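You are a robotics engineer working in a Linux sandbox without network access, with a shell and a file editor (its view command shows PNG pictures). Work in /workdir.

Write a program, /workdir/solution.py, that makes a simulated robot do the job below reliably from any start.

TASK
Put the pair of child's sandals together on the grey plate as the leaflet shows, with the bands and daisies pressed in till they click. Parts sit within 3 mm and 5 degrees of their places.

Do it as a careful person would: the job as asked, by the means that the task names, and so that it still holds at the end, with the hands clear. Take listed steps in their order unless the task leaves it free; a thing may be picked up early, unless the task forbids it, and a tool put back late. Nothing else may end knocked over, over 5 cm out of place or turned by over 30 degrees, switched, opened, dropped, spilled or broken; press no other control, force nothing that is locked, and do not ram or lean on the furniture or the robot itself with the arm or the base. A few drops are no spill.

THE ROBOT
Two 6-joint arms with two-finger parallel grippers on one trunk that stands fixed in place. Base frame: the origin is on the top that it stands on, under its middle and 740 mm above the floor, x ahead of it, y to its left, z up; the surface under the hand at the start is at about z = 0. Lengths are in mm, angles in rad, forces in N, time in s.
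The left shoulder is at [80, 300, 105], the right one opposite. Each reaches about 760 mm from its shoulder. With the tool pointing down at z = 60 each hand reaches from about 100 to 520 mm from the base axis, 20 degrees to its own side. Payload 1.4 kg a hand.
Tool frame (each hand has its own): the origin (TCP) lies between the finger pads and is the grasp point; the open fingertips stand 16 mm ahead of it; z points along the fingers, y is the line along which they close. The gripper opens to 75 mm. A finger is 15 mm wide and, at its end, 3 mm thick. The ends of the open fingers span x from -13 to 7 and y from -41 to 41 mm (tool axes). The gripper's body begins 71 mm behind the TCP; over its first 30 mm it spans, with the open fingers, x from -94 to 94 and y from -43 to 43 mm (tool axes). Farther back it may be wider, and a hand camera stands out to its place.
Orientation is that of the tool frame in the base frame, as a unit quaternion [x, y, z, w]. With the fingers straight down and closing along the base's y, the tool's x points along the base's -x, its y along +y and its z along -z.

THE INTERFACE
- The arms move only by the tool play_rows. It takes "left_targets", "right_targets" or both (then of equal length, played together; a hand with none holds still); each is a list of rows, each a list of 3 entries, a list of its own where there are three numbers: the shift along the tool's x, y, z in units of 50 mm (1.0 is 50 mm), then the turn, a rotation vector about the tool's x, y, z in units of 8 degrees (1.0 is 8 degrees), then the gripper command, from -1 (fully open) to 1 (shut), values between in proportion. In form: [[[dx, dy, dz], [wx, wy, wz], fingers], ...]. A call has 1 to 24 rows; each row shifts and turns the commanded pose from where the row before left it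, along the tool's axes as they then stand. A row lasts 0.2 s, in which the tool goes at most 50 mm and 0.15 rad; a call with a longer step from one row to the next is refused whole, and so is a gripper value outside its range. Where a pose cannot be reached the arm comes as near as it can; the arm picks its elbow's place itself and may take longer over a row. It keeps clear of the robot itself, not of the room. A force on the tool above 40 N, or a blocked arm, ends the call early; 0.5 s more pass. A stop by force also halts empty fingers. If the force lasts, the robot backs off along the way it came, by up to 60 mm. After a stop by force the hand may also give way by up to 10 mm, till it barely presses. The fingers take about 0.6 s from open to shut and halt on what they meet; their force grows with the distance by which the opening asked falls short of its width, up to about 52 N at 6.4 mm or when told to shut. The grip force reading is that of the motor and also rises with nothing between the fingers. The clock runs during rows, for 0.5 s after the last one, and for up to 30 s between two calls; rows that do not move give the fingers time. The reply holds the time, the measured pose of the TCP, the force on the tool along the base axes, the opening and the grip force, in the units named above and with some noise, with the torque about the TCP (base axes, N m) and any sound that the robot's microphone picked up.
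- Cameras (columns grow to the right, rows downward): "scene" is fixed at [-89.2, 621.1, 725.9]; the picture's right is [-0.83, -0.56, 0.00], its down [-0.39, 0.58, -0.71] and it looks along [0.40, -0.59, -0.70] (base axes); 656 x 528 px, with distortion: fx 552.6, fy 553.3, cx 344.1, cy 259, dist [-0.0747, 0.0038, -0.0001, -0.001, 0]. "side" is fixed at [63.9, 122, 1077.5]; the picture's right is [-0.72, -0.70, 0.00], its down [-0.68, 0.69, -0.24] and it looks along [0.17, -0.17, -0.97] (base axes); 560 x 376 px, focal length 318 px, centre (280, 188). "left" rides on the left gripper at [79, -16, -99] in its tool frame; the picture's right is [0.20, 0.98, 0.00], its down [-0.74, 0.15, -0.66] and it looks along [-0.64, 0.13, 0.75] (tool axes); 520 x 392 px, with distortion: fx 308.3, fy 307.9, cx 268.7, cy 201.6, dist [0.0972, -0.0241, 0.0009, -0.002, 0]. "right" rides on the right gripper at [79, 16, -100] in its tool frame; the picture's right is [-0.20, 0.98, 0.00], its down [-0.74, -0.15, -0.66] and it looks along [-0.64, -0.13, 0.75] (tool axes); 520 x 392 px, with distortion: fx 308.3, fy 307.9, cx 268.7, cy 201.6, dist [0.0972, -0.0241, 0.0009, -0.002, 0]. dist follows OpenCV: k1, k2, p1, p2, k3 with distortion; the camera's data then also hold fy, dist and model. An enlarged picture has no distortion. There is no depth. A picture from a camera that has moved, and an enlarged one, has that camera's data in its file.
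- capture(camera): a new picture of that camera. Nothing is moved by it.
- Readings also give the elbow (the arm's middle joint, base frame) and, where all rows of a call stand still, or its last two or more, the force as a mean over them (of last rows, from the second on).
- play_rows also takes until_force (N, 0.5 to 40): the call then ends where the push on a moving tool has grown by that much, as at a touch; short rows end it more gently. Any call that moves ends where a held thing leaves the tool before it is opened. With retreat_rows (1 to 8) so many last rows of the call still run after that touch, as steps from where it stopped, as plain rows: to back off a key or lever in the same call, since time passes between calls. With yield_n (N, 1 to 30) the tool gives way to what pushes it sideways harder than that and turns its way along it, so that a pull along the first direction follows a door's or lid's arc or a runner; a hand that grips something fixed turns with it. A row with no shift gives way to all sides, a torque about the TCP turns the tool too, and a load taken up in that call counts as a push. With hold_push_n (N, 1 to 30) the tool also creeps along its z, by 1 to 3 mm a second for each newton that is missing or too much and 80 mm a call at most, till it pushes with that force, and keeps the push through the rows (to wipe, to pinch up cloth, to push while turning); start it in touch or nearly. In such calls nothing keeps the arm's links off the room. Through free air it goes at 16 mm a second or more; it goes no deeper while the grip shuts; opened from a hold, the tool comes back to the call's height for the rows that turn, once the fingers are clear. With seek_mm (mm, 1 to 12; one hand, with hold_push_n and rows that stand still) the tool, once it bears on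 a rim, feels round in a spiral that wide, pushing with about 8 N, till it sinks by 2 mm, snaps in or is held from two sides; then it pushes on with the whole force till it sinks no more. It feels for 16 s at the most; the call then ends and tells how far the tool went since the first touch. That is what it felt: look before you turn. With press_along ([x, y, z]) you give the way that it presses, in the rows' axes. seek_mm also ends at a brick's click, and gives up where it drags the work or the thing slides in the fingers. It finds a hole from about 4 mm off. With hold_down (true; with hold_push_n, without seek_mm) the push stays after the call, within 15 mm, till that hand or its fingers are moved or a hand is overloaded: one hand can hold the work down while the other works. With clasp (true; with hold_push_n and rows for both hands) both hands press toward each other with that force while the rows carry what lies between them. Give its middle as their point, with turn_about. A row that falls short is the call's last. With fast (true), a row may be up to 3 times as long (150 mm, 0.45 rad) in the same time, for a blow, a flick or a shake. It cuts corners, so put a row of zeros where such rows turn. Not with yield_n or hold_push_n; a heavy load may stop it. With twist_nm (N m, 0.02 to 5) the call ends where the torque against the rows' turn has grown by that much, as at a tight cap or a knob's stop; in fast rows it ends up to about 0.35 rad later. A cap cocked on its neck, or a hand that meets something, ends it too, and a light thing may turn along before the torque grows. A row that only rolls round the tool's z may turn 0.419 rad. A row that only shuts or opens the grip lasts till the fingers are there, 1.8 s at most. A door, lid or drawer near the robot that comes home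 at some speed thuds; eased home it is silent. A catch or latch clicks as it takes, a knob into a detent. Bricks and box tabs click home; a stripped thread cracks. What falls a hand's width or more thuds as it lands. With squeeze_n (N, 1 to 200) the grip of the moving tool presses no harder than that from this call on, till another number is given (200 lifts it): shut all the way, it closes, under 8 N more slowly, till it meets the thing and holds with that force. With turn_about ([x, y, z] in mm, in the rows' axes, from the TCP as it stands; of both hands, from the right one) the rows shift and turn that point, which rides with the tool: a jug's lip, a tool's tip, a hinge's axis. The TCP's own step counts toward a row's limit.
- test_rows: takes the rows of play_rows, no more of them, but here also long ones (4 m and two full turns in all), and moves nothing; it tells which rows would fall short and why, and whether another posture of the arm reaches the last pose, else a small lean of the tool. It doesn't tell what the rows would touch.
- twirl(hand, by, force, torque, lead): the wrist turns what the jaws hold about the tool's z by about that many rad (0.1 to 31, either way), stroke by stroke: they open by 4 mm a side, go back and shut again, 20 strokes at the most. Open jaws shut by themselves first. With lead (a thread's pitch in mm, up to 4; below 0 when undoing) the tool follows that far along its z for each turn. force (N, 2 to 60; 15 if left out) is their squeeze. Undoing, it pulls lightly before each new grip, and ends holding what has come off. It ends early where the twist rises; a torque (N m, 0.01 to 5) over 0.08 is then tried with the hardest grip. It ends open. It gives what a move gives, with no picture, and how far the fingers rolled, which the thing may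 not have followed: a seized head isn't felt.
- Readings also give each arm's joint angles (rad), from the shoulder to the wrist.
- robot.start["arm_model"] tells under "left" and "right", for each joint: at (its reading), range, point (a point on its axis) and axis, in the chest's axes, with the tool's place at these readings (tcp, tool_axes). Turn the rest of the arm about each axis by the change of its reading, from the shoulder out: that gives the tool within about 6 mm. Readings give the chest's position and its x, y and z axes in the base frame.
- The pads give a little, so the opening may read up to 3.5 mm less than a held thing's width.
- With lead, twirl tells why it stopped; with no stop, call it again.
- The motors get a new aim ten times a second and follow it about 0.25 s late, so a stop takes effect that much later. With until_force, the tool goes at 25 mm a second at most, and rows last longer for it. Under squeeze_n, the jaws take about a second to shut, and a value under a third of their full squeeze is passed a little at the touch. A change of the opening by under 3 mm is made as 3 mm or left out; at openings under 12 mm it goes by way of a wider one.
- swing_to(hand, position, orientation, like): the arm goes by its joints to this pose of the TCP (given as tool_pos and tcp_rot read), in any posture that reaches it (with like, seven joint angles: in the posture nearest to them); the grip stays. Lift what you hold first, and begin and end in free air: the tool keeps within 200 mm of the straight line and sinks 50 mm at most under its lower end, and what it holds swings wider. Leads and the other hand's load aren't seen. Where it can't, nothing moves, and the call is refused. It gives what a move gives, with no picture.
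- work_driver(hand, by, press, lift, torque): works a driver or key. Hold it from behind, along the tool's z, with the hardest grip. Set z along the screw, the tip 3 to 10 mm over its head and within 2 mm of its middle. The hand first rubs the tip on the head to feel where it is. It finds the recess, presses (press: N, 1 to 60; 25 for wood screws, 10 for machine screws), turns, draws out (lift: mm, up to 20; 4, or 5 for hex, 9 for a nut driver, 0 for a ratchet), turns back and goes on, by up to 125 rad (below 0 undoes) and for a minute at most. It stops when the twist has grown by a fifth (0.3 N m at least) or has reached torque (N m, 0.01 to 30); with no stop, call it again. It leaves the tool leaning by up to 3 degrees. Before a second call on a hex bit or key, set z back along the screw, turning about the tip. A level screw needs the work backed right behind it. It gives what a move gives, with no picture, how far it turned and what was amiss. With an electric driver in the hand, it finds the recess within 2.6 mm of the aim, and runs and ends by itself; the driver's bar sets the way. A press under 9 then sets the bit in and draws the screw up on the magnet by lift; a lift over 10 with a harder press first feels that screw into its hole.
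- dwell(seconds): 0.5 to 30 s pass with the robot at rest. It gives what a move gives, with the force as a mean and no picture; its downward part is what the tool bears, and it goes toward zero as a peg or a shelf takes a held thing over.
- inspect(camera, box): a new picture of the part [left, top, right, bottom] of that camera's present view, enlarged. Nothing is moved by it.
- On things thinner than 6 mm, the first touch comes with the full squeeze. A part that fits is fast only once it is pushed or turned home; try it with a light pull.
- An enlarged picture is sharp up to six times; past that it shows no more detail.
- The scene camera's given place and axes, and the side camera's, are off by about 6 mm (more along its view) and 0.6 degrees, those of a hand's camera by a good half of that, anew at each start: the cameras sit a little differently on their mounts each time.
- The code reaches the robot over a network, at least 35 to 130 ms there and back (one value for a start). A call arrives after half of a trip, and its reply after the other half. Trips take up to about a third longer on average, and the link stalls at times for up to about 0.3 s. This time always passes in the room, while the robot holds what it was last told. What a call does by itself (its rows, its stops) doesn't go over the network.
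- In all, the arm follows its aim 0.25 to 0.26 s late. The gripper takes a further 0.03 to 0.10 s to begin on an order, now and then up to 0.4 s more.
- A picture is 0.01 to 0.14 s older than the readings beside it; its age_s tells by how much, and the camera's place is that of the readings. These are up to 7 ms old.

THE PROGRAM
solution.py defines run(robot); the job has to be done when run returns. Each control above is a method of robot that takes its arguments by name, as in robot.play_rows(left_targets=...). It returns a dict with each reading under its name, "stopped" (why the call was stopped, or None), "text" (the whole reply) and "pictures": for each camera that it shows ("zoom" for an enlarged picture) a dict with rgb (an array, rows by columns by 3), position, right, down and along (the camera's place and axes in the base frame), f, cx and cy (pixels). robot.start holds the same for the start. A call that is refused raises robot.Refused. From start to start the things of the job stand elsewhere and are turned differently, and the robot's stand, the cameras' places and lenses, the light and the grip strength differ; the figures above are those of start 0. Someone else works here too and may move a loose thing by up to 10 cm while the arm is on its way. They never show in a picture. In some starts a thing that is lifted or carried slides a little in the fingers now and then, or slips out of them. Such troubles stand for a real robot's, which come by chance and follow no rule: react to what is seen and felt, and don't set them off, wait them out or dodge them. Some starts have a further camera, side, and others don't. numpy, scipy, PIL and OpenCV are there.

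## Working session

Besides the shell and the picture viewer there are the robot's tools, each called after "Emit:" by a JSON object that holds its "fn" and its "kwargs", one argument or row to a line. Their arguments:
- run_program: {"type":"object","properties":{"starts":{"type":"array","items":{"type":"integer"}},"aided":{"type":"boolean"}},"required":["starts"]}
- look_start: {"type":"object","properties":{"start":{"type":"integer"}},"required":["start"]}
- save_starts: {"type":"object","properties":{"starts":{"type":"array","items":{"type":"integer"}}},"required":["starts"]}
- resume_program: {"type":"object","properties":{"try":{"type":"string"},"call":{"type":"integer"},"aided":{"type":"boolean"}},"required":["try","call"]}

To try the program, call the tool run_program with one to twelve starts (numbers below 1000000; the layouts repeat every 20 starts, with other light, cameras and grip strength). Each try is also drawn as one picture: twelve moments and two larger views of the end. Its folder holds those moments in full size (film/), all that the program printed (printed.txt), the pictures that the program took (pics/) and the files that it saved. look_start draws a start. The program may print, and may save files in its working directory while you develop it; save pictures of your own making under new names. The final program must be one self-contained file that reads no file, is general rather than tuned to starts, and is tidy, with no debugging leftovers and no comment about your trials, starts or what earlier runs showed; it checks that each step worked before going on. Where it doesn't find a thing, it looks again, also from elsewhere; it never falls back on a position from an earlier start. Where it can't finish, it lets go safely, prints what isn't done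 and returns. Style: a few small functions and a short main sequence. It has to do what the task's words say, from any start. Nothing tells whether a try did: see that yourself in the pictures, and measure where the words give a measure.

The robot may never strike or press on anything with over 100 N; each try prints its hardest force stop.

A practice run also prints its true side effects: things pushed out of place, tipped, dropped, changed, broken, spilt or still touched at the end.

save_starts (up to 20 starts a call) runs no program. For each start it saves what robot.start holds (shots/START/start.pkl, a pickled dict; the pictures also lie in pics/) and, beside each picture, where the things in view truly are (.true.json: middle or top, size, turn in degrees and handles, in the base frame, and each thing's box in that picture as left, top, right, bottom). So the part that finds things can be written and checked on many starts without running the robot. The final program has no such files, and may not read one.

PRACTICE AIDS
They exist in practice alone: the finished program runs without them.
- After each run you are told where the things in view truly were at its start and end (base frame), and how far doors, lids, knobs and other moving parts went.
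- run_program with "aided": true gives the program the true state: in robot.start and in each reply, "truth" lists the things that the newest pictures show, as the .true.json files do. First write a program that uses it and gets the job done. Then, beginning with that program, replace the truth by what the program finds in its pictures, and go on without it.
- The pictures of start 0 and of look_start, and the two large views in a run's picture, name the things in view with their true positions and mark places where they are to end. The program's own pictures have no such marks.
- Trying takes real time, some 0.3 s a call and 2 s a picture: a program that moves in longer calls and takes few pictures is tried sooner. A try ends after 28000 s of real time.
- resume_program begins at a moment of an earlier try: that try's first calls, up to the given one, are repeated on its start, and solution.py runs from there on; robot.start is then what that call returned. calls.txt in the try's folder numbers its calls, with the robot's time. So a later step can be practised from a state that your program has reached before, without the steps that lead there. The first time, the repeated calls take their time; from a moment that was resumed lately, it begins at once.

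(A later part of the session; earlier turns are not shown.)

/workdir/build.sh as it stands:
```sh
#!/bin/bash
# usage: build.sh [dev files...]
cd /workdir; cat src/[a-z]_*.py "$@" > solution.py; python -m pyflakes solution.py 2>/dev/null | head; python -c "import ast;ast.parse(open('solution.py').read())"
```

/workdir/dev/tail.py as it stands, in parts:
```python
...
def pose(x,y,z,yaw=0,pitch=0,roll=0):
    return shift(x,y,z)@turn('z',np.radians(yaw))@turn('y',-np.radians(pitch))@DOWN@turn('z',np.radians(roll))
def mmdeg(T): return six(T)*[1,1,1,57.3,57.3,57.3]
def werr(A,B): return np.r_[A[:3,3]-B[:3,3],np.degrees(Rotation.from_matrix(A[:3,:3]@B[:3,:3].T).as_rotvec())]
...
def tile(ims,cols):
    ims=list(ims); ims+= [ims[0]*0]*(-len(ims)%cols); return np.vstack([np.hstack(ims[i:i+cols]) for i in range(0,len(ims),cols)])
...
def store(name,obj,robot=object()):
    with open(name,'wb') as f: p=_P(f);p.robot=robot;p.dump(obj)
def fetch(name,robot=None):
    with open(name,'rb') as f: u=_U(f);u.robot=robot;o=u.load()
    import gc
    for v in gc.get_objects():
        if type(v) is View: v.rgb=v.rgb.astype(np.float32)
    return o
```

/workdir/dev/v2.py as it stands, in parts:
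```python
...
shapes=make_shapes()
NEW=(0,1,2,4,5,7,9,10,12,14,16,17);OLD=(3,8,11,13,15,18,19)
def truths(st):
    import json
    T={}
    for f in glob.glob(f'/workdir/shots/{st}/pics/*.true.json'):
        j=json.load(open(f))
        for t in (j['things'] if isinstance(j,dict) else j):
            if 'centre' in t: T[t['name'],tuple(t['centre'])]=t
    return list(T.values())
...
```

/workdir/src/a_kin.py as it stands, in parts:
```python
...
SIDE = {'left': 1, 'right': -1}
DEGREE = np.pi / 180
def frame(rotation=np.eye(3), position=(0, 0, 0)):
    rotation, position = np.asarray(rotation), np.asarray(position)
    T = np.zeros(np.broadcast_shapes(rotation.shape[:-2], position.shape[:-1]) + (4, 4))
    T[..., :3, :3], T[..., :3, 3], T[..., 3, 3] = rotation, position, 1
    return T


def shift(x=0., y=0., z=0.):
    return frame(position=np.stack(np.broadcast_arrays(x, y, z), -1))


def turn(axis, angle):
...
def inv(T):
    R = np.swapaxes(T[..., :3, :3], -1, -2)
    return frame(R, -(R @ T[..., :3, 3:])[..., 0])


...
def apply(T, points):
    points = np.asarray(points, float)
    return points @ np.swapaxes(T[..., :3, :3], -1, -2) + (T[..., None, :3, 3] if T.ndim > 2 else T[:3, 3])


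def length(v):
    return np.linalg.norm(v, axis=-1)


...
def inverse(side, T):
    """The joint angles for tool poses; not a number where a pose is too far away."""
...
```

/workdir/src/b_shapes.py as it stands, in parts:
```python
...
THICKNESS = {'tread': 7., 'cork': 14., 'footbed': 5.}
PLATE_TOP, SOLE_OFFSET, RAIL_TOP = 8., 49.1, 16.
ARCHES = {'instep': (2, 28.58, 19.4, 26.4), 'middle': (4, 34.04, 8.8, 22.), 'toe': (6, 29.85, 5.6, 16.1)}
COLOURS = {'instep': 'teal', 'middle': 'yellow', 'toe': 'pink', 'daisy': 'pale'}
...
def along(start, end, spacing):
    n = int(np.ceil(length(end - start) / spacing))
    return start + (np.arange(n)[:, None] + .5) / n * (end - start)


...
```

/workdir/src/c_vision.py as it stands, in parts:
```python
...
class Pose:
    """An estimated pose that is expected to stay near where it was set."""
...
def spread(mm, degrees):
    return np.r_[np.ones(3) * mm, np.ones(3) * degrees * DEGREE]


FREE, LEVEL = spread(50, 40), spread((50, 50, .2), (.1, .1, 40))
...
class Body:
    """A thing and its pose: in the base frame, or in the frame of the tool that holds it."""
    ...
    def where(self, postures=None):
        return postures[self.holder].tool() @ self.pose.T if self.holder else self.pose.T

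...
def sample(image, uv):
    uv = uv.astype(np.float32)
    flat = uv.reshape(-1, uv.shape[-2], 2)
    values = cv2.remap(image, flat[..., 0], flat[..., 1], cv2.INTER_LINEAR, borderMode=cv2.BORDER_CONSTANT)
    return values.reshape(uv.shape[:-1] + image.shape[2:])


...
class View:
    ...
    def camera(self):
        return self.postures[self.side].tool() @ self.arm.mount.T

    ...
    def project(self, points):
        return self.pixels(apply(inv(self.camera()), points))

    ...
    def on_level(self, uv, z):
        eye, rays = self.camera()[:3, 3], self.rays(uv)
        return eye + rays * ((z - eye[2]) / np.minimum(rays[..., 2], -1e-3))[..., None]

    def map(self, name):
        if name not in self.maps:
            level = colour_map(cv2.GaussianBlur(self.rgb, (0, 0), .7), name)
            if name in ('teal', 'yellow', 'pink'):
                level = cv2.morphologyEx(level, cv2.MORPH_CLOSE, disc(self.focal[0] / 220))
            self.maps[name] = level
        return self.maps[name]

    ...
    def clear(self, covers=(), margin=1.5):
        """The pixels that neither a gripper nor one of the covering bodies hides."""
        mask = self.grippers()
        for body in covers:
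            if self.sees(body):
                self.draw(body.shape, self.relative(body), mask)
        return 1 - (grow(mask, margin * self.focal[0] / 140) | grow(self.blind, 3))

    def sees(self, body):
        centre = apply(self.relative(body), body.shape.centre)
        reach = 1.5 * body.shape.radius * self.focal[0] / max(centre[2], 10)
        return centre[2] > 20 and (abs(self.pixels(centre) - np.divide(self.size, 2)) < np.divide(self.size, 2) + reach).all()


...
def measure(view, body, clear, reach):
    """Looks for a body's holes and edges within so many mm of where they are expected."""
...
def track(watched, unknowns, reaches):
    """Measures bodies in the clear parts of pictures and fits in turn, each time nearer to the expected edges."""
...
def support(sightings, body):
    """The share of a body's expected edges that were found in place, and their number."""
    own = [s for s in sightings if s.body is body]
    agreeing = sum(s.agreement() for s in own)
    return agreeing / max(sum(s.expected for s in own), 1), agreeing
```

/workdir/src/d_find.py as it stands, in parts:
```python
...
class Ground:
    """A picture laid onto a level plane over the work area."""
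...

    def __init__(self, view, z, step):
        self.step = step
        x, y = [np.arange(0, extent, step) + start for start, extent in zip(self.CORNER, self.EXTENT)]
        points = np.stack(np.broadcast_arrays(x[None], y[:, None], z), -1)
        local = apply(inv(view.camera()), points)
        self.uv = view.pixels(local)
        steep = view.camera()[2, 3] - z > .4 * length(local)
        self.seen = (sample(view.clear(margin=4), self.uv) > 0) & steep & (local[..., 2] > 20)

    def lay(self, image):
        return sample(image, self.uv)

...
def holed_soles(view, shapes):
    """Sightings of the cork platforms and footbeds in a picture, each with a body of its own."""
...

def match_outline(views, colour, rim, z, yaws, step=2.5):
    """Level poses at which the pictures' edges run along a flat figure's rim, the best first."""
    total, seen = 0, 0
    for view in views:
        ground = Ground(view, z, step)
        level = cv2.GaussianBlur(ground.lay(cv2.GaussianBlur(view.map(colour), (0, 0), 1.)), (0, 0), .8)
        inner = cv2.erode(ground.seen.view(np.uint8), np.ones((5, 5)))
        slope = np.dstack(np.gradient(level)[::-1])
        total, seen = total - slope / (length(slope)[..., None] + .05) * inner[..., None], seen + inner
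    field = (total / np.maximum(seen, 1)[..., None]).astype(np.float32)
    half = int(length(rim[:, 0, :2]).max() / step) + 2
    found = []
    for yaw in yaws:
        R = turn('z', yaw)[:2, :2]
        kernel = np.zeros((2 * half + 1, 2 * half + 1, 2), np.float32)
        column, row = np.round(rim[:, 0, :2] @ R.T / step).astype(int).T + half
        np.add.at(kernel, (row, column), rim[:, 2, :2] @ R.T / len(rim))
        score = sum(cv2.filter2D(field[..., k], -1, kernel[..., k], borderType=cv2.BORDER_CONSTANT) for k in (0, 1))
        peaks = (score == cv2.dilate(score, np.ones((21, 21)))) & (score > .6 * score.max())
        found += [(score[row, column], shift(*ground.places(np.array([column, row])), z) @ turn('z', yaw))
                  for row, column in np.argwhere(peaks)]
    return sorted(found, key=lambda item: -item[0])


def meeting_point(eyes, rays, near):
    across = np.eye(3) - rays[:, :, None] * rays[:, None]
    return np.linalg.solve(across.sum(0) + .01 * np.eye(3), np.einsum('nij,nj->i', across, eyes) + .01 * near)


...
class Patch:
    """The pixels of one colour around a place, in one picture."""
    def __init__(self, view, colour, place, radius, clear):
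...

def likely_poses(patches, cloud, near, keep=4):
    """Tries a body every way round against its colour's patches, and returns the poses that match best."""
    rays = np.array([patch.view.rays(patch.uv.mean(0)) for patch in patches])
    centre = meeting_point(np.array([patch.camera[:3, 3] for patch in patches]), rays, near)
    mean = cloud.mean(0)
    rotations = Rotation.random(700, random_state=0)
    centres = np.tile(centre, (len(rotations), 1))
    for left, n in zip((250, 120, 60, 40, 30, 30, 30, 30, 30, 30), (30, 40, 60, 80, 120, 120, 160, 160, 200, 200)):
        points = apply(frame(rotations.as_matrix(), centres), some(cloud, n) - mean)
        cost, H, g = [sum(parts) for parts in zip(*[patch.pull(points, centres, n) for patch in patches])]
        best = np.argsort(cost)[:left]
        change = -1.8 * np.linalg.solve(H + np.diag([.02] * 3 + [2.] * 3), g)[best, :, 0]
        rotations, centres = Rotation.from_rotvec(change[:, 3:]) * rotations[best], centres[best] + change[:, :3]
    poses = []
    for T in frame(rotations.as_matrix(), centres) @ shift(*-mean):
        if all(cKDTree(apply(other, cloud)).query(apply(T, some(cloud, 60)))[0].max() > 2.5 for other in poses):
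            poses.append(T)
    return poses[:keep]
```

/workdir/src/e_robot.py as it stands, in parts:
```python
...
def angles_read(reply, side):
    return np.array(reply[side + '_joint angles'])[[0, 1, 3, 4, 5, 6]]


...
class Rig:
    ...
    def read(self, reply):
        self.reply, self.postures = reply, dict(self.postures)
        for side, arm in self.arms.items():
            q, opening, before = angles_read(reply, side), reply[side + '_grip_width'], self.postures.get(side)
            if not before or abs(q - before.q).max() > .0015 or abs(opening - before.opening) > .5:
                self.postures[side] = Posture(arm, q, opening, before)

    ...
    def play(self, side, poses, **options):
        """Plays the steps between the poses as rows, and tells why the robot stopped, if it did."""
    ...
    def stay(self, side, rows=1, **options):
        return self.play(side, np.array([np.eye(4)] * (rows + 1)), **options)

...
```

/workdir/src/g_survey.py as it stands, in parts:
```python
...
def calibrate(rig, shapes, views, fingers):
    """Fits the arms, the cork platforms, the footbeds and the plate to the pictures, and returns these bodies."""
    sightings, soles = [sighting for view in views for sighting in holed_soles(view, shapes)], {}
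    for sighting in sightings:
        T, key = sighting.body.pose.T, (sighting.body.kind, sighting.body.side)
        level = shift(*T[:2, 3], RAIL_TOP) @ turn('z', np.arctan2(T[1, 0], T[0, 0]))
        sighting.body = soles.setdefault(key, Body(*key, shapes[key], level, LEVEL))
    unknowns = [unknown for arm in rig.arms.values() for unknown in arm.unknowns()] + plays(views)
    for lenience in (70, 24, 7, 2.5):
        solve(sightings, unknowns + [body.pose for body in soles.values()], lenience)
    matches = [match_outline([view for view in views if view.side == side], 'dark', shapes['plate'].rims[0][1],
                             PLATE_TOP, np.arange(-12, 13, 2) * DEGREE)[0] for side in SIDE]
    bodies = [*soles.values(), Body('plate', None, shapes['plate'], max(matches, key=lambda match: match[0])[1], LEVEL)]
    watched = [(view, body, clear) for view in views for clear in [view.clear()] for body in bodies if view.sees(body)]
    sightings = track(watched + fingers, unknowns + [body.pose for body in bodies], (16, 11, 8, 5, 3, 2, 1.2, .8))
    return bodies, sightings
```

Emit:
{"fn": "resume_program", "kwargs": {
  "try": "runs/011_start0",
  "call": 61
}}

```text
start 0: the program ran to its end; ended at 151 s after 55 calls; force stops 0; side effects: none; picture: runs/013_start0/film.png
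truly, at the start (base frame, mm): sandal assembly plate middle [310.0, -40.0, 8.0], turned -90.0 degrees; left sandal tread middle [277.0, 95.0, 25.0], turned 23.0 degrees; left cork platform middle [301.0, 240.0, 23.0], turned 5.0 degrees; left footbed middle [293.0, 340.0, 19.0], turned 5.0 degrees; right sandal tread middle [285.0, -170.0, 29.0], turned 142.0 degrees; right cork platform middle [303.0, -322.0, 23.0], turned 0.0 degrees; right footbed middle [303.0, -422.0, 19.0], turned 0.0 degrees; instep band middle [553.0, 379.0, 8.0], turned -93.0 degrees; middle band middle [487.0, 151.0, 32.0], turned 5.0 degrees; left toe band middle [585.0, 272.0, 8.0], turned 119.0 degrees; daisy stud middle [434.0, 274.0, 15.0], turned -36.0 degrees; instep band middle [485.0, -379.0, 19.0], turned -74.0 degrees; middle band middle [481.0, -218.0, 32.0], turned 0.0 degrees; right toe band middle [563.0, -312.0, 8.0], turned 92.0 degrees; daisy stud middle [439.0, -245.0, 15.0], turned -131.0 degrees; right sandal parts board middle [345.0, -323.0, 11.0], turned -90.0 degrees
truly, at the end (base frame, mm): sandal assembly plate middle [310.0, -40.0, 8.0], turned -90.0 degrees; left sandal tread middle [277.0, 95.0, 25.0], turned 23.0 degrees; left cork platform middle [301.0, 240.0, 23.0], turned 5.0 degrees; left footbed middle [293.0, 340.0, 19.0], turned 5.0 degrees; right sandal tread middle [285.0, -170.0, 29.0], turned 142.0 degrees; right cork platform middle [303.0, -322.0, 23.0], turned 0.0 degrees; right footbed middle [303.0, -422.0, 19.0], turned 0.0 degrees; instep band middle [553.0, 379.0, 8.0], turned -93.0 degrees; middle band middle [487.0, 151.0, 32.0], turned 5.0 degrees; left toe band middle [585.0, 272.0, 8.0], turned 119.0 degrees; daisy stud middle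 [434.0, 274.0, 15.0], turned -36.0 degrees; instep band middle [485.0, -379.0, 19.0], turned -74.0 degrees; middle band middle [481.0, -218.0, 32.0], turned 0.0 degrees; right toe band middle [563.0, -312.0, 8.0], turned 92.0 degrees; daisy stud middle [439.0, -245.0, 15.0], turned -131.0 degrees; right sandal parts board middle [345.0, -323.0, 11.0], turned -90.0 degrees
t_grip_width: 0.0
left_grip_force: 36.0
left_joint angles: [0.19, 0.218, 0.0, 1.909, 1.044, 1.564, 0.155]
left_elbow: [136.1, 285.0, 363.0]
stay [317.81 244.4   44.86] [0.1, -0.4, 0.0] [-1.91, 0.82, -0.35]  92.2
push [317.66 244.42  44.38] [4.2, -0.2, 5.9] [3.91, -0.03, 5.64]  93.4
push [317.04 244.54  43.99] [3.4, 0.5, 10.1] [3.96, 0.7, 11.33]  94.6
push [316.89 244.57  43.81] [2.8, 0.6, 15.9] [2.9, -0.06, 15.67]  95.8
push [316.77 244.59  43.3 ] [1.4, 0.0, 18.7] [1.33, 0.12, 18.52]  96.9
push [316.31 244.68  42.62] [2.4, 1.0, 23.8] [2.09, 0.3, 23.78]  98.1
back [316.73 244.6   43.33] [1.9, -0.2, 15.9] [2.99, 0.12, 16.29]  99.3
back [316.94 244.56  44.07] [-0.6, 1.0, 5.5] [-0.85, 0.86, 5.7]  100.4
back [318.9  243.63  45.98] [-3.2, 2.3, -1.5] [-3.46, 1.48, -0.91]  101.6
back [318.46 244.83  48.63] [-0.6, -0.2, -1.6] [-0.61, 0.48, -1.71]  102.8
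hold15 [316.13 244.72  43.98] [-0.2, 0.1, 13.0] [1.64, 0.0, 13.84]  105.0
clock: 105.0
left_tool_pos: [319.3, 241.9, 44.8]
left_tcp_rot: [0.017, 1.0, -0.001, -0.013]
left_ft_force: [-0.2, 0.1, 13.0]
left_mean force: [1.64, 0.0, 13.84]
left_ft_torque: [-0.03, -0.03, -0.01]
left_grip_width: 0.0
left_grip_force: 36.1
left_joint angles: [0.192, 0.213, 0.0, 1.916, 1.037, 1.566
stay [316.13 244.72  43.98] [0.6, 0.7, 12.5] [0.47, 0.0, 12.47]  106.1
back10 [319.08 244.15  48.78] [-2.7, 0.8, -1.5] [-2.4, 0.5, -0.83]  107.3
face left [ 0.61 -0.16  2.42 -0.47  0.96 -0.12] 0.6354024739775253
face right [ 0.49 -0.03  2.5  -0.66  0.85  1.43] 0.5690071495106448
50 [-3.32 -0.46  1.61  0.35  0.08  1.15] [-0.6  -1.11  0.59] [-3.0, -1.9, 0.0] None 
35 [-0.21 -0.69  1.51  0.13 -0.15  0.26] [-0.6  -1.11  0.59] [-1.8, -1.6, 1.8] None 
25 [-0.86 -0.48 -0.97  0.16  0.36 -0.03] [-0.46 -1.21  0.99] [-3.1, -2.0, -0.2] None 
15 [ 1.09  0.26  0.29 -0.07  0.12 -0.11] [-0.46 -1.21  0.99] [-2.3, -2.7, 0.1] None 
5 [-1.08 -0.3   0.72 -0.12 -0.15  0.12] [-0.01 -0.94  0.61] [-4.2, -3.3, 0.3] None 
right left [ 0.82 -0.27  2.51 -0.48  1.61  0.01] 0.542905106315771
right right [ 0.87 -0.28  2.64 -0.61  1.65  0.03] 0.4216670788649908
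50 [ 2.65 -1.93 -3.11 -0.2   0.04 -0.53] [ 0.27 -0.2   0.25] [-2.1, -1.6, 0.3] None 
35 [-0.89  1.04  1.27  0.17  0.06  0.01] [ 0.27 -0.2   0.25] [-1.6, -2.8, -1.6] None 
25 [ 1.23 -0.8   1.13  0.2  -0.05 -0.44] [ 0.27 -0.2   0.25] [-2.9, -2.0, -1.3] None 
15 [-0.16 -0.34 -0.26  0.03  0.13 -0.27] [ 0.27 -0.2   0.25] [-1.8, -2.4, -0.8] None 
5 [-0.78  0.92 -0.79  0.19  0.18  0.23] [ 0.27 -0.2   0.25] [-2.8, -2.2, 0.3] None
```

```bash
cd /workdir/runs/013_start0; head -14 printed.txt; python -c "
import cv2,numpy as np
cv2.imwrite('/workdir/pics/m.png',np.vstack([cv2.imread('face.jpg'),cv2.imread('right.jpg')]))"
```

```text
swing [-3.82 -2.03  0.05 -0.17  0.46 -0.38] [-1.9, 3.0, -1.6] None  79.9
 servo [ 1.02  0.55  0.2   0.05 -0.03  0.53] [-1.4, 2.4, -2.4] None  80.7
 servo [ 1.09 -0.5  -0.59 -0.2  -0.25  0.36] [0.3, -0.8, 0.2] None  81.5
 servo [ 2.08 -1.52  0.54 -0.3  -0.41  0.14] [-2.2, 1.1, -1.1] None  82.3
 servo [ 2.88 -0.6   1.13 -0.33 -0.45 -0.04] [1.8, -3.2, 1.2] None  83.0
swing [ 2.64  3.19  0.49  0.95 -0.41  0.28] [-3.0, 0.2, 0.6] None  84.8
 servo [0.02 0.52 0.2  0.14 0.2  0.05] [2.4, -0.7, 0.2] None  85.6
 servo [-1.54  0.36 -0.73 -0.22  0.44 -0.06] [3.7, -0.2, 0.2] None  86.4
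 servo [-1.45 -0.7  -0.03 -0.15  0.2  -0.35] [4.0, 0.0, 0.2] None  87.1
 servo [-1.28 -0.18  0.21 -0.15  0.2  -0.24] [-0.1, 0.2, -1.7] None  87.9
touch (cork top 30 -> tcp 46) [316.44 244.97  44.4 ] [-4.6, 1.5, 0.2] None stopped in row 11 (left hand): the force on the tool changed by as much as was asked; the commanded pose now lies on the row's line, as far along as the tool got 91.1
clock: 91.1
left_tool_pos: [320.1, 241.8, 45.6]
left_tcp_rot: [0.017, 1.0, -0.001, -0.015]
```

View /workdir/pics/m.png

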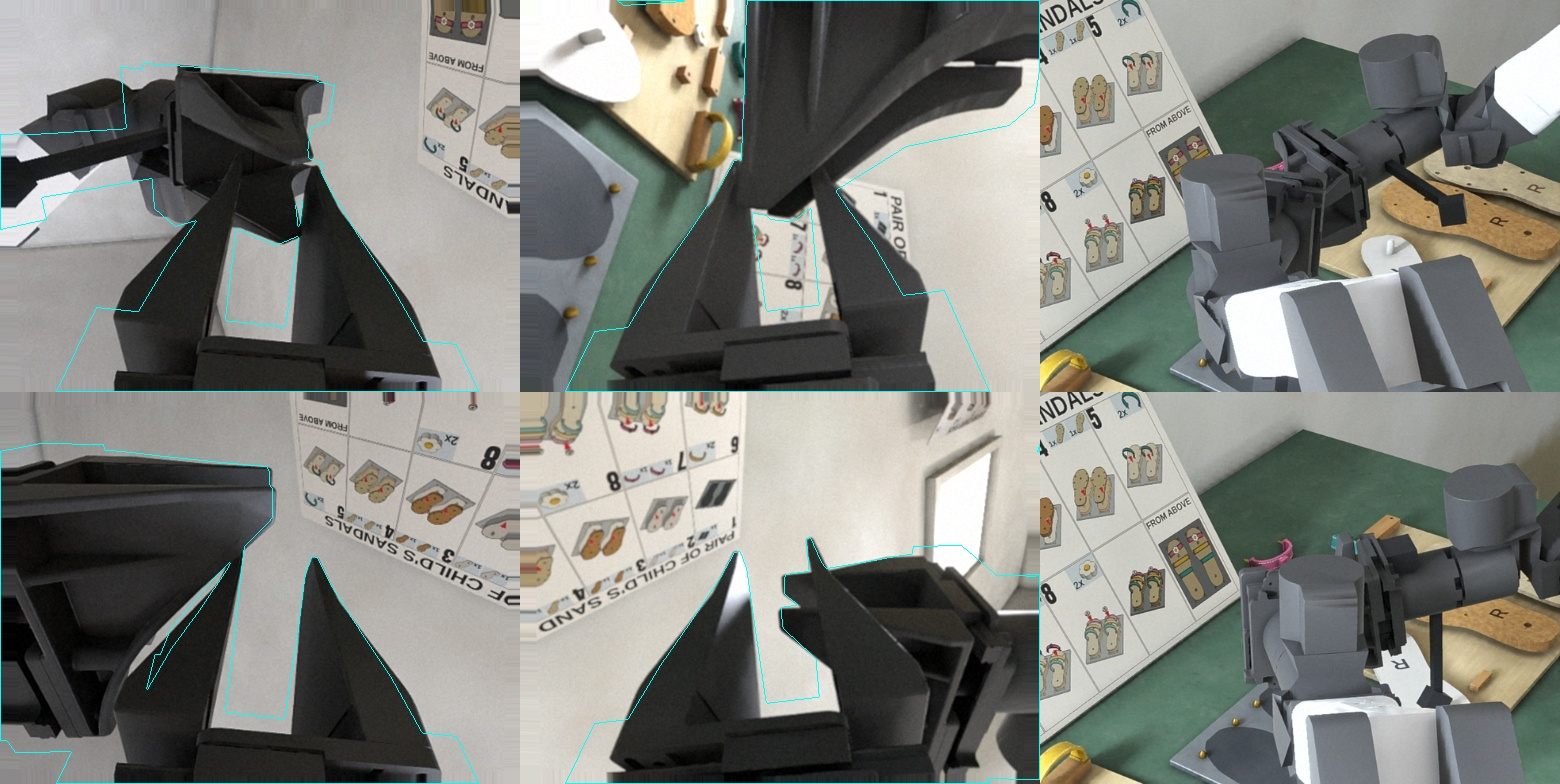

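```bash
cd /workdir; cat > dev/e3.py <<'E'
def run(robot):
    rig,views,bodies=fetch('/tmp/cal0.pkl',0);rig.robot=robot;rig.read(robot.start)
    h='left';rig.fingers[h]=1
    def rd(): r=rig.reply;return frame(Rotation.from_quat(r[h+'_tcp_rot']).as_matrix(),r[h+'_tool_pos'])
    C=pose(270,60,100,-20,0)
    rig.read(robot.swing_to(hand=h,position=list(C[:3,3]),orientation=list(Rotation.from_matrix(C[:3,:3]).as_quat())))
    def show(tag):
        r=rig.reply;print(tag.ljust(8),werr(rd(),C),np.round((angles_read(r,h)-inverse(h,C))*1000).astype(int),r['stopped'] or '')
    show('swing')
    for s in (1,4): rig.read(robot.dwell(seconds=s));show('dwell')
    for i in range(3): rig.stay(h);show('stay')
    for d,n in (((1,0,0),5),((-1,0,0),5),((0,.5,0),4),((0,0,-3),4)):
        for i in range(n):
            N=shift(*d)@C;rig.play(h,np.array([C,N]));C=N;show(str(d).replace(' ',''))
        rig.read(robot.dwell(seconds=2));show('dwell')
    for a in (1,2,3):
      for k in range(2):
        P=[C]+[shift(*(a*(1-i/8)*np.array([np.cos(i*2.4),np.sin(i*2.4),np.cos(i*np.pi)])))@C for i in range(9)]
        rig.play(h,np.array(P));show('shake%d'%a)
E
./build.sh dev/tail.py dev/e3.py
```

```text
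(no output)
```

Emit:
{"fn": "resume_program", "kwargs": {
  "try": "runs/011_start0",
  "call": 61
}}

```text
start 0: the program ran to its end; ended at 126 s after 34 calls; force stops 0; side effects: none; picture: runs/014_start0/film.png
truly, at the start (base frame, mm): sandal assembly plate middle [310.0, -40.0, 8.0], turned -90.0 degrees; left sandal tread middle [277.0, 95.0, 25.0], turned 23.0 degrees; left cork platform middle [301.0, 240.0, 23.0], turned 5.0 degrees; left footbed middle [293.0, 340.0, 19.0], turned 5.0 degrees; right sandal tread middle [285.0, -170.0, 29.0], turned 142.0 degrees; right cork platform middle [303.0, -322.0, 23.0], turned 0.0 degrees; right footbed middle [303.0, -422.0, 19.0], turned 0.0 degrees; instep band middle [553.0, 379.0, 8.0], turned -93.0 degrees; middle band middle [487.0, 151.0, 32.0], turned 5.0 degrees; left toe band middle [585.0, 272.0, 8.0], turned 119.0 degrees; daisy stud middle [434.0, 274.0, 15.0], turned -36.0 degrees; instep band middle [485.0, -379.0, 19.0], turned -74.0 degrees; middle band middle [481.0, -218.0, 32.0], turned 0.0 degrees; right toe band middle [563.0, -312.0, 8.0], turned 92.0 degrees; daisy stud middle [439.0, -245.0, 15.0], turned -131.0 degrees; right sandal parts board middle [345.0, -323.0, 11.0], turned -90.0 degrees
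truly, at the end (base frame, mm): sandal assembly plate middle [310.0, -40.0, 8.0], turned -90.0 degrees; left sandal tread middle [277.0, 95.0, 25.0], turned 23.0 degrees; left cork platform middle [301.0, 240.0, 23.0], turned 5.0 degrees; left footbed middle [293.0, 340.0, 19.0], turned 5.0 degrees; right sandal tread middle [285.0, -170.0, 29.0], turned 142.0 degrees; right cork platform middle [303.0, -322.0, 23.0], turned 0.0 degrees; right footbed middle [303.0, -422.0, 19.0], turned 0.0 degrees; instep band middle [553.0, 379.0, 8.0], turned -93.0 degrees; middle band middle [487.0, 151.0, 32.0], turned 5.0 degrees; left toe band middle [585.0, 272.0, 8.0], turned 119.0 degrees; daisy stud middle [434.0, 274.0, 15.0], turned -36.0 degrees; instep band middle [485.0, -379.0, 19.0], turned -74.0 degrees; middle band middle [481.0, -218.0, 32.0], turned 0.0 degrees; right toe band middle [563.0, -312.0, 8.0], turned 92.0 degrees; daisy stud middle [439.0, -245.0, 15.0], turned -131.0 degrees; right sandal parts board middle [345.0, -323.0, 11.0], turned -90.0 degrees
swing    [ 1.1   1.4   0.4  -0.15 -0.21 -1.32] [ -2  -3  -1  -2   0 -25] 
dwell    [ 0.4  -0.1   0.5  -0.15 -0.21 -0.62] [ 1 -1 -1 -2  0 -9] 
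dwell    [ 0.5  -0.2   0.6  -0.15 -0.21 -0.51] [ 1 -1 -3 -2  0 -9] 
stay     [ 0.3   0.5   0.2  -0.02 -0.11 -0.39] [-1 -1  1 -2  0 -8] 
stay     [ 0.4   0.4   0.2  -0.02 -0.11 -0.39] [-1 -1  1 -2  0 -8] 
stay     [ 0.4   0.4   0.2  -0.13 -0.09 -0.39] [-1 -1  1 -2  0 -8] 
(1,0,0)  [ 0.2  -0.6   0.3  -0.13 -0.09 -0.28] [ 1 -1  0 -3  0 -6] 
(1,0,0)  [ 0.3  -0.6   0.5  -0.15 -0.21 -0.17] [ 0 -1  0 -2  0 -4] 
(1,0,0)  [-0.6  -0.6   0.5  -0.15 -0.21 -0.17] [ 2 -4  3 -3  0 -2] 
(1,0,0)  [-0.3  -0.7   0.6  -0.15 -0.21 -0.15] [ 2 -4  2 -2  0  0] 
(1,0,0)  [-0.7  -0.5   0.   -0.15 -0.21 -0.04] [ 2 -3  4 -3  0  2] 
dwell    [-0.5  -0.5   0.   -0.15 -0.21 -0.04] [ 2 -3  2 -3  0  2] 
(-1,0,0) [ 0.6  -0.5   0.1  -0.15 -0.21 -0.04] [ 0  0 -2 -2  0  0] 
(-1,0,0) [ 1.   -0.9   0.2  -0.15 -0.21 -0.15] [ 0  3 -4 -1  0 -2] 
(-1,0,0) [ 1.2  -0.7  -0.2  -0.02 -0.11 -0.15] [ 0  4 -5  0  0 -4] 
(-1,0,0) [ 0.7   0.2  -1.1   0.13  0.09 -0.17] [-2  4 -2 -1  0 -6] 
(-1,0,0) [ 1.1   0.4  -1.1   0.13  0.09 -0.28] [-2  6 -3  0  0 -8] 
dwell    [ 0.9   0.3  -1.1   0.13  0.09 -0.28] [-2  6 -3  0  0 -6] 
(0,0.5,0) [ 0.8  -0.2  -1.1   0.13  0.09 -0.28] [-1  8 -5  0  0 -5] 
(0,0.5,0) [ 0.7   0.1  -1.1   0.15  0.21 -0.17] [-2  7 -3  1  0 -4] 
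(0,0.5,0) [ 0.7  -0.4  -1.1   0.17  0.32 -0.17] [-1  6 -4  1  0 -3] 
(0,0.5,0) [ 0.    0.2  -1.2   0.17  0.32 -0.15] [ 0  6 -1  2  0 -2] 
dwell    [-0.1   0.3  -1.2   0.17  0.32 -0.15] [ 0  5 -1  2  0 -2] 
(0,0,-3) [-0.9   1.5  -0.1   0.44  0.5  -0.04] [ 0  4 -3 11  0 -2] 
(0,0,-3) [-1.    1.5  -0.2   0.44  0.5  -0.04] [ 0  3 -2  9  0 -2] 
(0,0,-3) [-1.2   1.4   0.    0.31  0.41 -0.04] [ 0  2 -2  9  0 -2] 
(0,0,-3) [-1.3   1.6   0.1   0.31  0.41 -0.04] [ 0  1  0  8  0 -2] 
dwell    [-1.    1.2  -0.1   0.29  0.3  -0.15] [ 0  1  0  4  0 -2] 
shake1   [-0.8   1.   -0.1   0.15  0.21 -0.04] [ 0  1  0  4  0 -2] 
shake1   [-1.1   0.8  -0.2   0.15  0.21 -0.15] [ 2  1  2  3  0 -2] 
shake2   [-0.4   1.2  -0.4   0.15  0.21 -0.04] [-2  1  2  3  0 -2] 
shake2   [-0.7   0.9  -1.2   0.15  0.21 -0.04] [ 0  1  3  1  0 -2] 
shake3   [-0.1   0.5  -0.8   0.13  0.09 -0.04] [-2  1  2 -1  0 -2] 
shake3   [-0.7   1.   -1.6   0.15  0.21 -0.04] [ 0  1  5 -3  0 -2]
```

```bash
cd /workdir; python - <<'E'
p='src/d_find.py';s=open(p).read()
s=s.replace("def __init__(self, view, z, step):","def __init__(self, view, z, step, covers=()):").replace("view.clear(margin=4), self.uv","view.clear(covers, 4), self.uv")
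old=s[s.index("def match_outline"):s.index("def meeting_point")]
new='''def match_outline(views, colour, rim, z, yaws, covers=(), step=3.):
    """Level poses at which the pictures' edges run along a flat figure's rim, the best first, with their scores."""
    total, seen = 0, 0
    for view in views:
        ground = Ground(view, z, step, covers)
        level = cv2.GaussianBlur(ground.lay(cv2.GaussianBlur(view.map(colour), (0, 0), 1.)), (0, 0), .8)
        inner = cv2.erode(ground.seen.view(np.uint8), np.ones((5, 5)))
        slope = np.dstack(np.gradient(level)[::-1])
        total, seen = total - slope / (length(slope)[..., None] + .05) * inner[..., None], seen + inner
    field = (total / np.maximum(seen, 1)[..., None]).astype(np.float32)
    half, scores = int(length(rim[:, 0, :2]).max() / step) + 2, []
    for yaw in yaws * DEGREE:
        R = turn('z', yaw)[:2, :2]
        kernel = np.zeros((2 * half + 1, 2 * half + 1, 2), np.float32)
        column, row = np.round(rim[:, 0, :2] @ R.T / step).astype(int).T + half
        np.add.at(kernel, (row, column), rim[:, 2, :2] @ R.T / len(rim))
        scores.append(sum(cv2.filter2D(field[..., k], -1, kernel[..., k], borderType=cv2.BORDER_CONSTANT) for k in (0, 1)))
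    score, yaw = np.max(scores, 0), yaws[np.argmax(scores, 0)] * DEGREE
    peaks = np.argwhere((score == cv2.dilate(score, np.ones((11, 11)))) & (score > .4 * score.max()))
    found = [(score[i, j], shift(*ground.places(np.array([j, i])), z) @ turn('z', yaw[i, j])) for i, j in peaks]
    return sorted(found, key=lambda item: -item[0])


def colour_places(views, colour, areas, covers=()):
    """Places where the rays to a colour's patches meet, those that most pictures agree on first."""
    eyes, rays, owners = np.zeros((0, 3)), np.zeros((0, 3)), []
    for i, view in enumerate(views):
        mask = (view.map(colour) > .5) & (view.clear(covers) > 0)
        _, _, stats, middles = cv2.connectedComponentsWithStats(mask.view(np.uint8))
        eye = view.camera()[:3, 3]
        sizes = stats[:, 4] * (length(view.on_level(middles, 20) - eye).clip(0, 700) / view.focal[0]) ** 2
        fitting = view.rays(middles[(sizes > areas[0]) & (sizes < areas[1])])
        eyes, rays, owners = np.r_[eyes, np.tile(eye, (len(fitting), 1))], np.r_[rays, fitting], owners + [i] * len(fitting)
    a, b = np.nonzero(np.triu(rays @ rays.T < .98) & np.not_equal.outer(owners, owners))
    normal = np.cross(rays[b], np.cross(rays[a], rays[b]))
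    places = eyes[a] + rays[a] * (((eyes[b] - eyes[a]) * normal).sum(1) / (rays[a] * normal).sum(1))[:, None]
    places = places[(length(np.cross(places - eyes[b], rays[b])) < 12) & (abs(places[:, 2] - 35) < 45)]
    near = np.maximum(1 - (length(np.cross(places[:, None] - eyes, rays)) / 16) ** 2, 0)
    while len(places) and near.sum(1).max() > 1.2:
        best = near.sum(1).argmax()
        used = near[best] > 0
        yield meeting_point(eyes[used], rays[used], places[best])
        near[:, used] = 0


'''
s=s.replace(old,new)
open(p,'w').write(s)
p='src/g_survey.py';s=open(p).read()
s=s.replace("np.arange(-12, 13, 2) * DEGREE)[0]","np.arange(-16, 17, 2))[0]")
open(p,'w').write(s)
E
cd dev; cat > v3.py <<'E'
from v2 import *
FRONT=np.array([(p,(0,1,0),(-1,0,0),(0,0,1),(0,0,0)) for p in along(np.array([0,-210.,0]),np.array([0,210.,0]),5)])
def cal(st):
    rig,views,bodies=fetch(f'/tmp/cal{st}.pkl',0)
    for b in bodies: b.shape=shapes[(b.kind,b.side) if b.side else b.kind]
    return rig,views,bodies
if __name__=='__main__':
  for st in [int(a) for a in sys.argv[1:]] or NEW+OLD:
    rig,views,bodies=cal(st);tr=truths(st)
    off=np.r_[[b for b in bodies if b.kind=='plate'][0].pose.T[:2,3]-[x for x in tr if 'plate' in x['name']][0]['centre'][:2],0]
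    t=time.time()
    f=[T for s,T in match_outline(views,'pale',FRONT,0,np.arange(-9,10,1.5)) if T[0,3]>430]
    leaf=Body('leaflet',None,shapes['leaflet'],f[0]@shift(z=4.5),spread((50,50,1),(.1,.5,20)))
    S=track([(v,leaf,v.clear()) for v in views if v.sees(leaf)],[leaf.pose],(25,15,10,6,4))
    print(st,'leaflet',mmdeg(leaf.pose.T)[[0,1,2,4,5]],np.round(support(S,leaf),2),round(time.time()-t,1))
    for name,colour,areas in (('instep','teal',(120,3000)),('middle','yellow',(120,3000)),('toe','pink',(120,3000)),('daisy','eye',(15,110)),('daisy','pale',(100,800))):
        t=time.time();P=list(colour_places(views,colour,areas,[leaf]))
        C=np.array([x['centre'] for x in tr if name in x['name']])+off
        d=length(np.array(P)[:,None]-C) if P else np.zeros((1,2))+99
        print('   ',colour,len(P),d.argmin(0),d.min(0).round(0),end='')
    print()
E
python v3.py
```

```text
0 leaflet [543.83 -16.43   5.29   0.3   -0.5 ] [  0.76 422.  ] 1.0
    teal 3 [0 1] [10. 19.]    yellow 5 [2 0] [30. 14.]    pink 3 [0 1] [6. 7.]    eye 14 [2 0] [5. 5.]    pale 11 [1 0] [3. 1.]
1 leaflet [497.01  28.41   5.5    0.02   0.39] [  0.8 532. ] 0.8
    teal 4 [1 0] [17.  5.]    yellow 4 [2 0] [24.  6.]    pink 2 [1 0] [8. 7.]    eye 18 [5 2] [5. 5.]    pale 4 [2 0] [3. 3.]
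2 leaflet [480.55   0.26   5.13  -0.06  -0.89] [  0.84 501.  ] 0.8
    teal 3 [1 0] [14. 11.]    yellow 2 [0 1] [12.  8.]    pink 3 [0 1] [3. 2.]    eye 13 [2 4] [5. 5.]    pale 4 [1 0] [1. 2.]
4 leaflet [488.02 -20.88   5.49  -0.02   0.29] [  0.8 510. ] 0.8
    teal 3 [1 0] [10. 10.]    yellow 4 [0 1] [21. 11.]    pink 2 [0 1] [3. 5.]    eye 17 [5 9] [5. 6.]    pale 11 [0 2] [2. 4.]
5 leaflet [480.95 -76.39   5.05  -0.1   -0.25] [  0.76 468.  ] 0.9
    teal 3 [0 1] [11.  6.]    yellow 5 [0 1] [25.  3.]    pink 3 [0 1] [8. 8.]    eye 18 [4 2] [5. 5.]    pale 7 [1 0] [5. 2.]
7 leaflet [534.88  48.07   5.1    0.36  -0.41] [  0.8 436. ] 0.8
    teal 3 [1 0] [16. 10.]    yellow 3 [0 1] [16. 19.]    pink 2 [1 0] [5. 4.]    eye 12 [5 0] [4. 5.]    pale 4 [2 0] [3. 4.]
9 leaflet [488.67  33.37   5.45   0.14  -1.09] [  0.85 521.  ] 0.8
    teal 6 [1 0] [16. 14.]    yellow 4 [0 1] [12.  5.]    pink 2 [1 0] [6. 5.]    eye 14 [4 2] [10.  5.]    pale 8 [0 1] [6. 2.]
10 leaflet [541.11 -62.75   4.6    0.24   2.51] [  0.71 401.  ] 0.7
    teal 2 [0 1] [11. 13.]    yellow 3 [0 1] [7. 8.]    pink 4 [0 1] [20.  6.]    eye 14 [0 8] [5. 7.]    pale 13 [0 1] [1. 1.]
12 leaflet [537.72 -69.66   4.56   0.28   0.28] [  0.76 418.  ] 0.7
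    teal 3 [0 1] [11. 13.]    yellow 5 [2 1] [28.  7.]    pink 4 [0 1] [4. 8.]    eye 15 [0 1] [6. 5.]    pale 9 [0 1] [3. 2.]
14 leaflet [482.85   3.79   5.14   0.04   0.04] [  0.82 475.  ] 0.8
    teal 3 [1 0] [14. 10.]    yellow 3 [0 1] [11.  4.]    pink 2 [1 0] [8. 2.]    eye 10 [1 4] [5. 5.]    pale 4 [0 1] [3. 2.]
16 leaflet [487.48  77.65   5.07   0.19   0.2 ] [  0.78 512.  ] 0.7
    teal 5 [1 0] [10.  7.]    yellow 5 [0 1] [11.  9.]    pink 2 [1 0] [5. 3.]    eye 17 [4 2] [5. 4.]    pale 6 [2 1] [4. 2.]
17 leaflet [489.09 113.13   4.75   0.05  -0.16] [  0.77 470.  ] 0.7
    teal 5 [1 0] [17.  8.]    yellow 4 [1 0] [ 4. 23.]    pink 4 [2 0] [21.  7.]    eye 18 [7 3] [5. 6.]    pale 4 [2 0] [2. 2.]
3 leaflet [540.62  70.55   4.53   0.31   0.21] [  0.75 399.  ] 0.8
    teal 3 [0 1] [27.  8.]    yellow 4 [1 0] [ 6. 26.]    pink 2 [1 0] [9. 7.]    eye 16 [5 4] [9. 6.]    pale 5 [1 0] [3. 4.]
8 leaflet [493.88 -22.72   5.51   0.24   0.23] [  0.81 522.  ] 0.7
    teal 4 [0 1] [12. 14.]    yellow 4 [0 1] [11. 16.]    pink 3 [0 1] [7. 7.]    eye 16 [3 4] [4. 5.]    pale 15 [0 3] [4. 3.]
11 leaflet [474.09  25.13   5.27   0.27   0.1 ] [  0.87 489.  ] 0.7
    teal 2 [0 1] [10.  8.]    yellow 3 [1 0] [14.  6.]    pink 2 [1 0] [7. 7.]    eye 16 [2 5] [5. 5.]    pale 8 [0 1] [2. 3.]
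13 leaflet [480.75  43.82   4.95  -0.2   -1.24] [  0.77 423.  ] 0.7
    teal 3 [0 1] [19. 12.]    yellow 6 [1 0] [10.  6.]    pink 2 [1 0] [2. 9.]    eye 14 [0 2] [5. 5.]    pale 7 [0 1] [1. 1.]
15 leaflet [547.86 137.5    3.99   0.03  -1.46] [  0.76 419.  ] 0.8
    teal 3 [1 0] [9. 9.]    yellow 2 [1 0] [8. 5.]    pink 3 [1 0] [ 9. 10.]    eye 14 [7 4] [7. 7.]    pale 7 [0 1] [3. 5.]
18 leaflet [494.52 -75.42   5.06   0.07   1.29] [  0.78 450.  ] 0.8
    teal 3 [0 1] [12. 12.]    yellow 4 [0 1] [13. 10.]    pink 4 [0 1] [7. 5.]    eye 14 [0 1] [6. 5.]    pale 16 [1 0] [2. 3.]
19 leaflet [500.52 136.82   4.81   0.06  -0.64] [  0.74 457.  ] 0.7
    teal 2 [1 0] [15. 10.]    yellow 5 [1 4] [17. 18.]    pink 2 [1 0] [11.  4.]    eye 14 [5 0] [5. 4.]    pale 3 [1 0] [2. 1.]
```

```bash
cd /workdir; cat > src/f_scene.py <<'E'


# ---------------------------------------------------------------- what is where

SOLES, BANDS = tuple(THICKNESS), tuple(ARCHES)
LEAFLET_FOOT = np.array([(p, (0, 1, 0), (-1, 0, 0), (0, 0, 1), (0, 0, 0))
                         for p in along(np.array([0, -210, 0]), np.array([0, 210, 0]), 5)])


class Scene:
    """The bodies whose poses are known."""

    def __init__(self, shapes, bodies):
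        self.shapes, self.bodies = shapes, {(body.kind, body.side): body for body in bodies}

    def others(self, *bodies):
        return [body for body in self.bodies.values() if body not in bodies]

    def covers(self, view, body):
        """The bodies that may hide this one: flat ones that lie higher, and small ones that are nearer."""
        def rank(one):
            centre = apply(one.where(view.postures), one.shape.centre)
            return 2000 - length(centre - view.camera()[:3, 3]) if one.kind in COLOURS else centre[2]

        return [one for one in self.others(body) if one.kind not in ('board', 'leaflet') and rank(one) > rank(body) + 1]

    def watch(self, views, bodies):
        return [(view, body, view.clear(self.covers(view, body))) for view in views for body in bodies if view.sees(body)]

    def guesses(self, body, views, near):
        """Poses in which the pictures may show a body, in groups from the nearest place to the farthest."""
        def by_distance(places):
            return sorted(places, key=lambda place: length((place[:2, 3] if place.ndim > 1 else place[:2]) - near[:2]))

        solid = [one for one in self.others(body) if one.kind in SOLES + ('leaflet',)]
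        if body.kind in COLOURS:
            solid = [one for one in self.others(body) if one.kind in (body.kind, 'leaflet')]
            colour, areas = COLOURS[body.kind], (100, 800 if body.kind == 'daisy' else 3000)
            for place in by_distance(list(colour_places(views, colour, areas, solid))[:8]):
                patches = patches_around(views, body, place, solid)
                yield likely_poses(patches, body.shape.coloured.cloud, place) if patches else []
        elif body.kind == 'tread':
            matches = match_outline(views, 'white', body.shape.rims[0][1], 18, np.arange(0, 360, 4), solid, 4.)
            yield [T @ shift(z=-THICKNESS['tread']) for _, T in matches[:4]]
        elif body.kind == 'plate':
            yield [T for colour, rim in body.shape.rims
                   for _, T in match_outline(views, colour, rim, PLATE_TOP, np.arange(-40, 41, 2), solid)[:2]]
        else:
            found = [sighting.body for view in views for sighting in holed_soles(view, self.shapes)]
            yield [one.pose.T for one in found if (one.kind, one.side) == (body.kind, body.side)][:3]

    def find(self, body, views, near):
        """Searches the pictures for a body and sets its pose; tells whether it was found."""
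        known = body.pose
        for guesses in self.guesses(body, views, near):
            fits = []
            for T in guesses:
                body.pose = Pose(T, LEVEL if body.kind == 'plate' else spread(10, 15))
                reaches = (5, 3, 2, 1.2) if body.kind in COLOURS else (12, 9, 6, 4, 2.5, 1.5)
                fits.append((support(track(self.watch(views, [body]), [body.pose], reaches), body), body.pose))
            if DEBUG: print('      ', body.kind, body.side, [(np.round(f[0], 2).tolist(), f[1].T[:3,3].round().tolist()) for f in fits])
            (share, count), body.pose = max(fits, key=lambda fit: fit[0][0], default=((0, 0), known))
            if share > .5 and count > 40:
                self.bodies[body.kind, body.side] = body
                return True
        body.pose = known
        return False
E
python - <<'E'
p='/workdir/src/d_find.py';s=open(p).read()
s=s.replace('''def likely_poses(''','''def patches_around(views, body, place, covers):
    """The patches of a body's colour around a place, from the pictures that show most of them."""
    patches = []
    for view in views:
        clear, box = view.clear(covers), place + .6 * body.shape.radius * np.vstack([np.eye(3), -np.eye(3)])
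        if apply(inv(view.camera()), place)[2] > 40 and sample(clear, view.project(box)).mean() > .6:
            patches.append(Patch(view, COLOURS[body.kind], place, body.shape.radius, clear))
    return sorted([patch for patch in patches if len(patch.uv) > 30], key=lambda patch: -len(patch.uv))[:4]


def likely_poses(''')
open(p,'w').write(s)
E
echo "DEBUG=False" >> dev/tail.py
cd dev; cat > v4.py <<'E'
from v3 import *
import lib
def check(b,tr,off):
    c=apply(b.pose.T,(b.shape.corners.min(0)+b.shape.corners.max(0))/2)
    X=[x for x in tr if b.kind in x['name'] and (b.kind not in('tread','toe') or b.side in x['name'])]
    x=min(X,key=lambda x:length(x['centre']+off-c))
    tilt=np.degrees(np.arccos(b.pose.T[2,2]))
    return length(c-x['centre']-off),tilt-x.get('tilt',0)
if __name__=='__main__':
  lib.DEBUG=len(sys.argv)==2
  for st in [int(a) for a in sys.argv[1:]] or NEW+OLD:
    rig,views,bodies=cal(st);tr=truths(st);t=time.time()
    sc=Scene(shapes,bodies)
    off=np.r_[sc.bodies['plate',None].pose.T[:2,3]-[x for x in tr if 'plate' in x['name']][0]['centre'][:2],0]
    f=[T for s,T in match_outline(views,'pale',FRONT,0,np.arange(-9,10,1.5)) if T[0,3]>430]
    sc.bodies['leaflet',None]=Body('leaflet',None,shapes['leaflet'],f[0]@shift(z=4.5))
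    out=[]
    for kind in ('tread',)+BANDS+('daisy',):
        for side in SIDE:
            b=Body(kind,side,shapes[kind,side],np.eye(4))
            ok=sc.find(b,views,apply(sc.bodies['cork',side].pose.T,(170,0,0)))
            sh=support([measure(*w,1.2) for w in sc.watch(views,[b])],b)[0]
            out.append('%s %.2f %.0f/%.0f'%(kind[:2],sh,*check(b,tr,off)) if ok else kind[:2]+' ---')
    print(st,round(time.time()-t),' | '.join(out),flush=True)
    store(f'/tmp/sc{st}.pkl',sc.bodies)
E
python -c "
from v3 import *
print([x for x in truths(0) if 'band' in x['name']][0])"; python v4.py 0
```

```text
{'name': 'instep band', 'centre': [553.0, 379.0, 8.0], 'size': [16.0, 60.0, 60.0], 'yaw': -93.0, 'tilt': 90, 'foot_top_z': [0.0, 16.0], 'box': [285, 210, 347, 257]}
       tread left [([0.97, 1053.0], [274.0, 99.0, 11.0]), ([0.44, 525.0], [282.0, -165.0, 14.0]), ([0.29, 363.0], [348.0, 126.0, 12.0]), ([0.43, 161.0], [593.0, 643.0, 9.0])]
       tread right [([0.85, 1006.0], [282.0, -165.0, 15.0]), ([0.29, 288.0], [221.0, -114.0, 13.0]), ([0.37, 141.0], [597.0, 637.0, 15.0]), ([0.19, 248.0], [336.0, -192.0, 14.0])]
       instep left [([0.82, 876.0], [565.0, 381.0, 9.0]), ([0.81, 870.0], [565.0, 381.0, 9.0]), ([0.82, 879.0], [565.0, 381.0, 9.0]), ([0.82, 871.0], [565.0, 381.0, 9.0])]
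       instep right [([0.66, 775.0], [479.0, -388.0, 11.0]), ([0.67, 785.0], [479.0, -388.0, 12.0]), ([0.64, 767.0], [480.0, -387.0, 9.0]), ([0.66, 784.0], [479.0, -388.0, 11.0])]
       middle left [([0.7, 987.0], [484.0, 156.0, 22.0]), ([0.75, 1063.0], [483.0, 156.0, 22.0]), ([0.66, 932.0], [484.0, 156.0, 21.0]), ([0.76, 1088.0], [483.0, 155.0, 22.0])]
       middle right [([0.79, 1202.0], [478.0, -213.0, 22.0]), ([0.78, 1177.0], [478.0, -212.0, 22.0]), ([0.78, 1184.0], [478.0, -212.0, 22.0]), ([0.79, 1199.0], [478.0, -213.0, 22.0])]
       toe left [([0.68, 970.0], [573.0, 272.0, 10.0]), ([0.68, 977.0], [573.0, 272.0, 10.0]), ([0.68, 967.0], [573.0, 272.0, 10.0]), ([0.65, 916.0], [574.0, 272.0, 10.0])]
       toe right [([0.79, 1135.0], [568.0, -308.0, 8.0]), ([0.79, 1140.0], [568.0, -308.0, 8.0]), ([0.79, 1136.0], [568.0, -308.0, 8.0]), ([0.79, 1134.0], [568.0, -308.0, 8.0])]
       daisy left []
       daisy left []
       daisy left [([0.23, 42.0], [597.0, 292.0, 16.0]), ([0.33, 139.0], [594.0, 292.0, 18.0]), ([0.25, 60.0], [596.0, 292.0, 16.0])]
       daisy left [([0.21, 124.0], [323.0, 481.0, -5.0]), ([0.18, 97.0], [325.0, 485.0, -3.0]), ([0.12, 65.0], [323.0, 483.0, -8.0]), ([0.17, 94.0], [324.0, 484.0, -1.0])]
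       daisy left [([0.31, 209.0], [272.0, 16.0, 8.0]), ([0.31, 236.0], [269.0, 22.0, 8.0]), ([0.29, 271.0], [269.0, 21.0, 8.0])]
       daisy left [([0.34, 56.0], [106.0, 262.0, 28.0]), ([0.19, 42.0], [103.0, 262.0, 25.0]), ([0.19, 44.0], [105.0, 261.0, 28.0])]
       daisy left [([0.24, 197.0], [271.0, -86.0, 4.0]), ([0.27, 225.0], [271.0, -85.0, 6.0])]
       daisy left [([0.85, 436.0], [436.0, -239.0, 20.0]), ([0.89, 1035.0], [436.0, -240.0, 14.0]), ([0.89, 1034.0], [436.0, -240.0, 14.0]), ([0.89, 1035.0], [436.0, -240.0, 14.0])]
       daisy right [([0.24, 197.0], [271.0, -86.0, 4.0]), ([0.27, 225.0], [271.0, -85.0, 6.0])]
       daisy right [([0.31, 209.0], [272.0, 16.0, 8.0]), ([0.31, 236.0], [269.0, 22.0, 8.0]), ([0.29, 271.0], [269.0, 21.0, 8.0])]
       daisy right []
       daisy right [([0.23, 42.0], [597.0, 292.0, 16.0]), ([0.33, 139.0], [594.0, 292.0, 18.0]), ([0.25, 60.0], [596.0, 292.0, 16.0])]
       daisy right []
       daisy right [([0.34, 56.0], [106.0, 262.0, 28.0]), ([0.19, 42.0], [103.0, 262.0, 25.0]), ([0.19, 44.0], [105.0, 261.0, 28.0])]
       daisy right [([0.21, 124.0], [323.0, 481.0, -5.0]), ([0.18, 97.0], [325.0, 485.0, -3.0]), ([0.12, 65.0], [323.0, 483.0, -8.0]), ([0.17, 94.0], [324.0, 484.0, -1.0])]
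       daisy right []
0 20 tr 0.97 1/-0 | tr 0.86 1/0 | in 0.82 2/-0 | in 0.67 2/-0 | mi 0.77 1/3 | mi 0.79 1/1 | to 0.68 2/2 | to 0.79 1/-2 | da 0.89 1/4 | da ---
```

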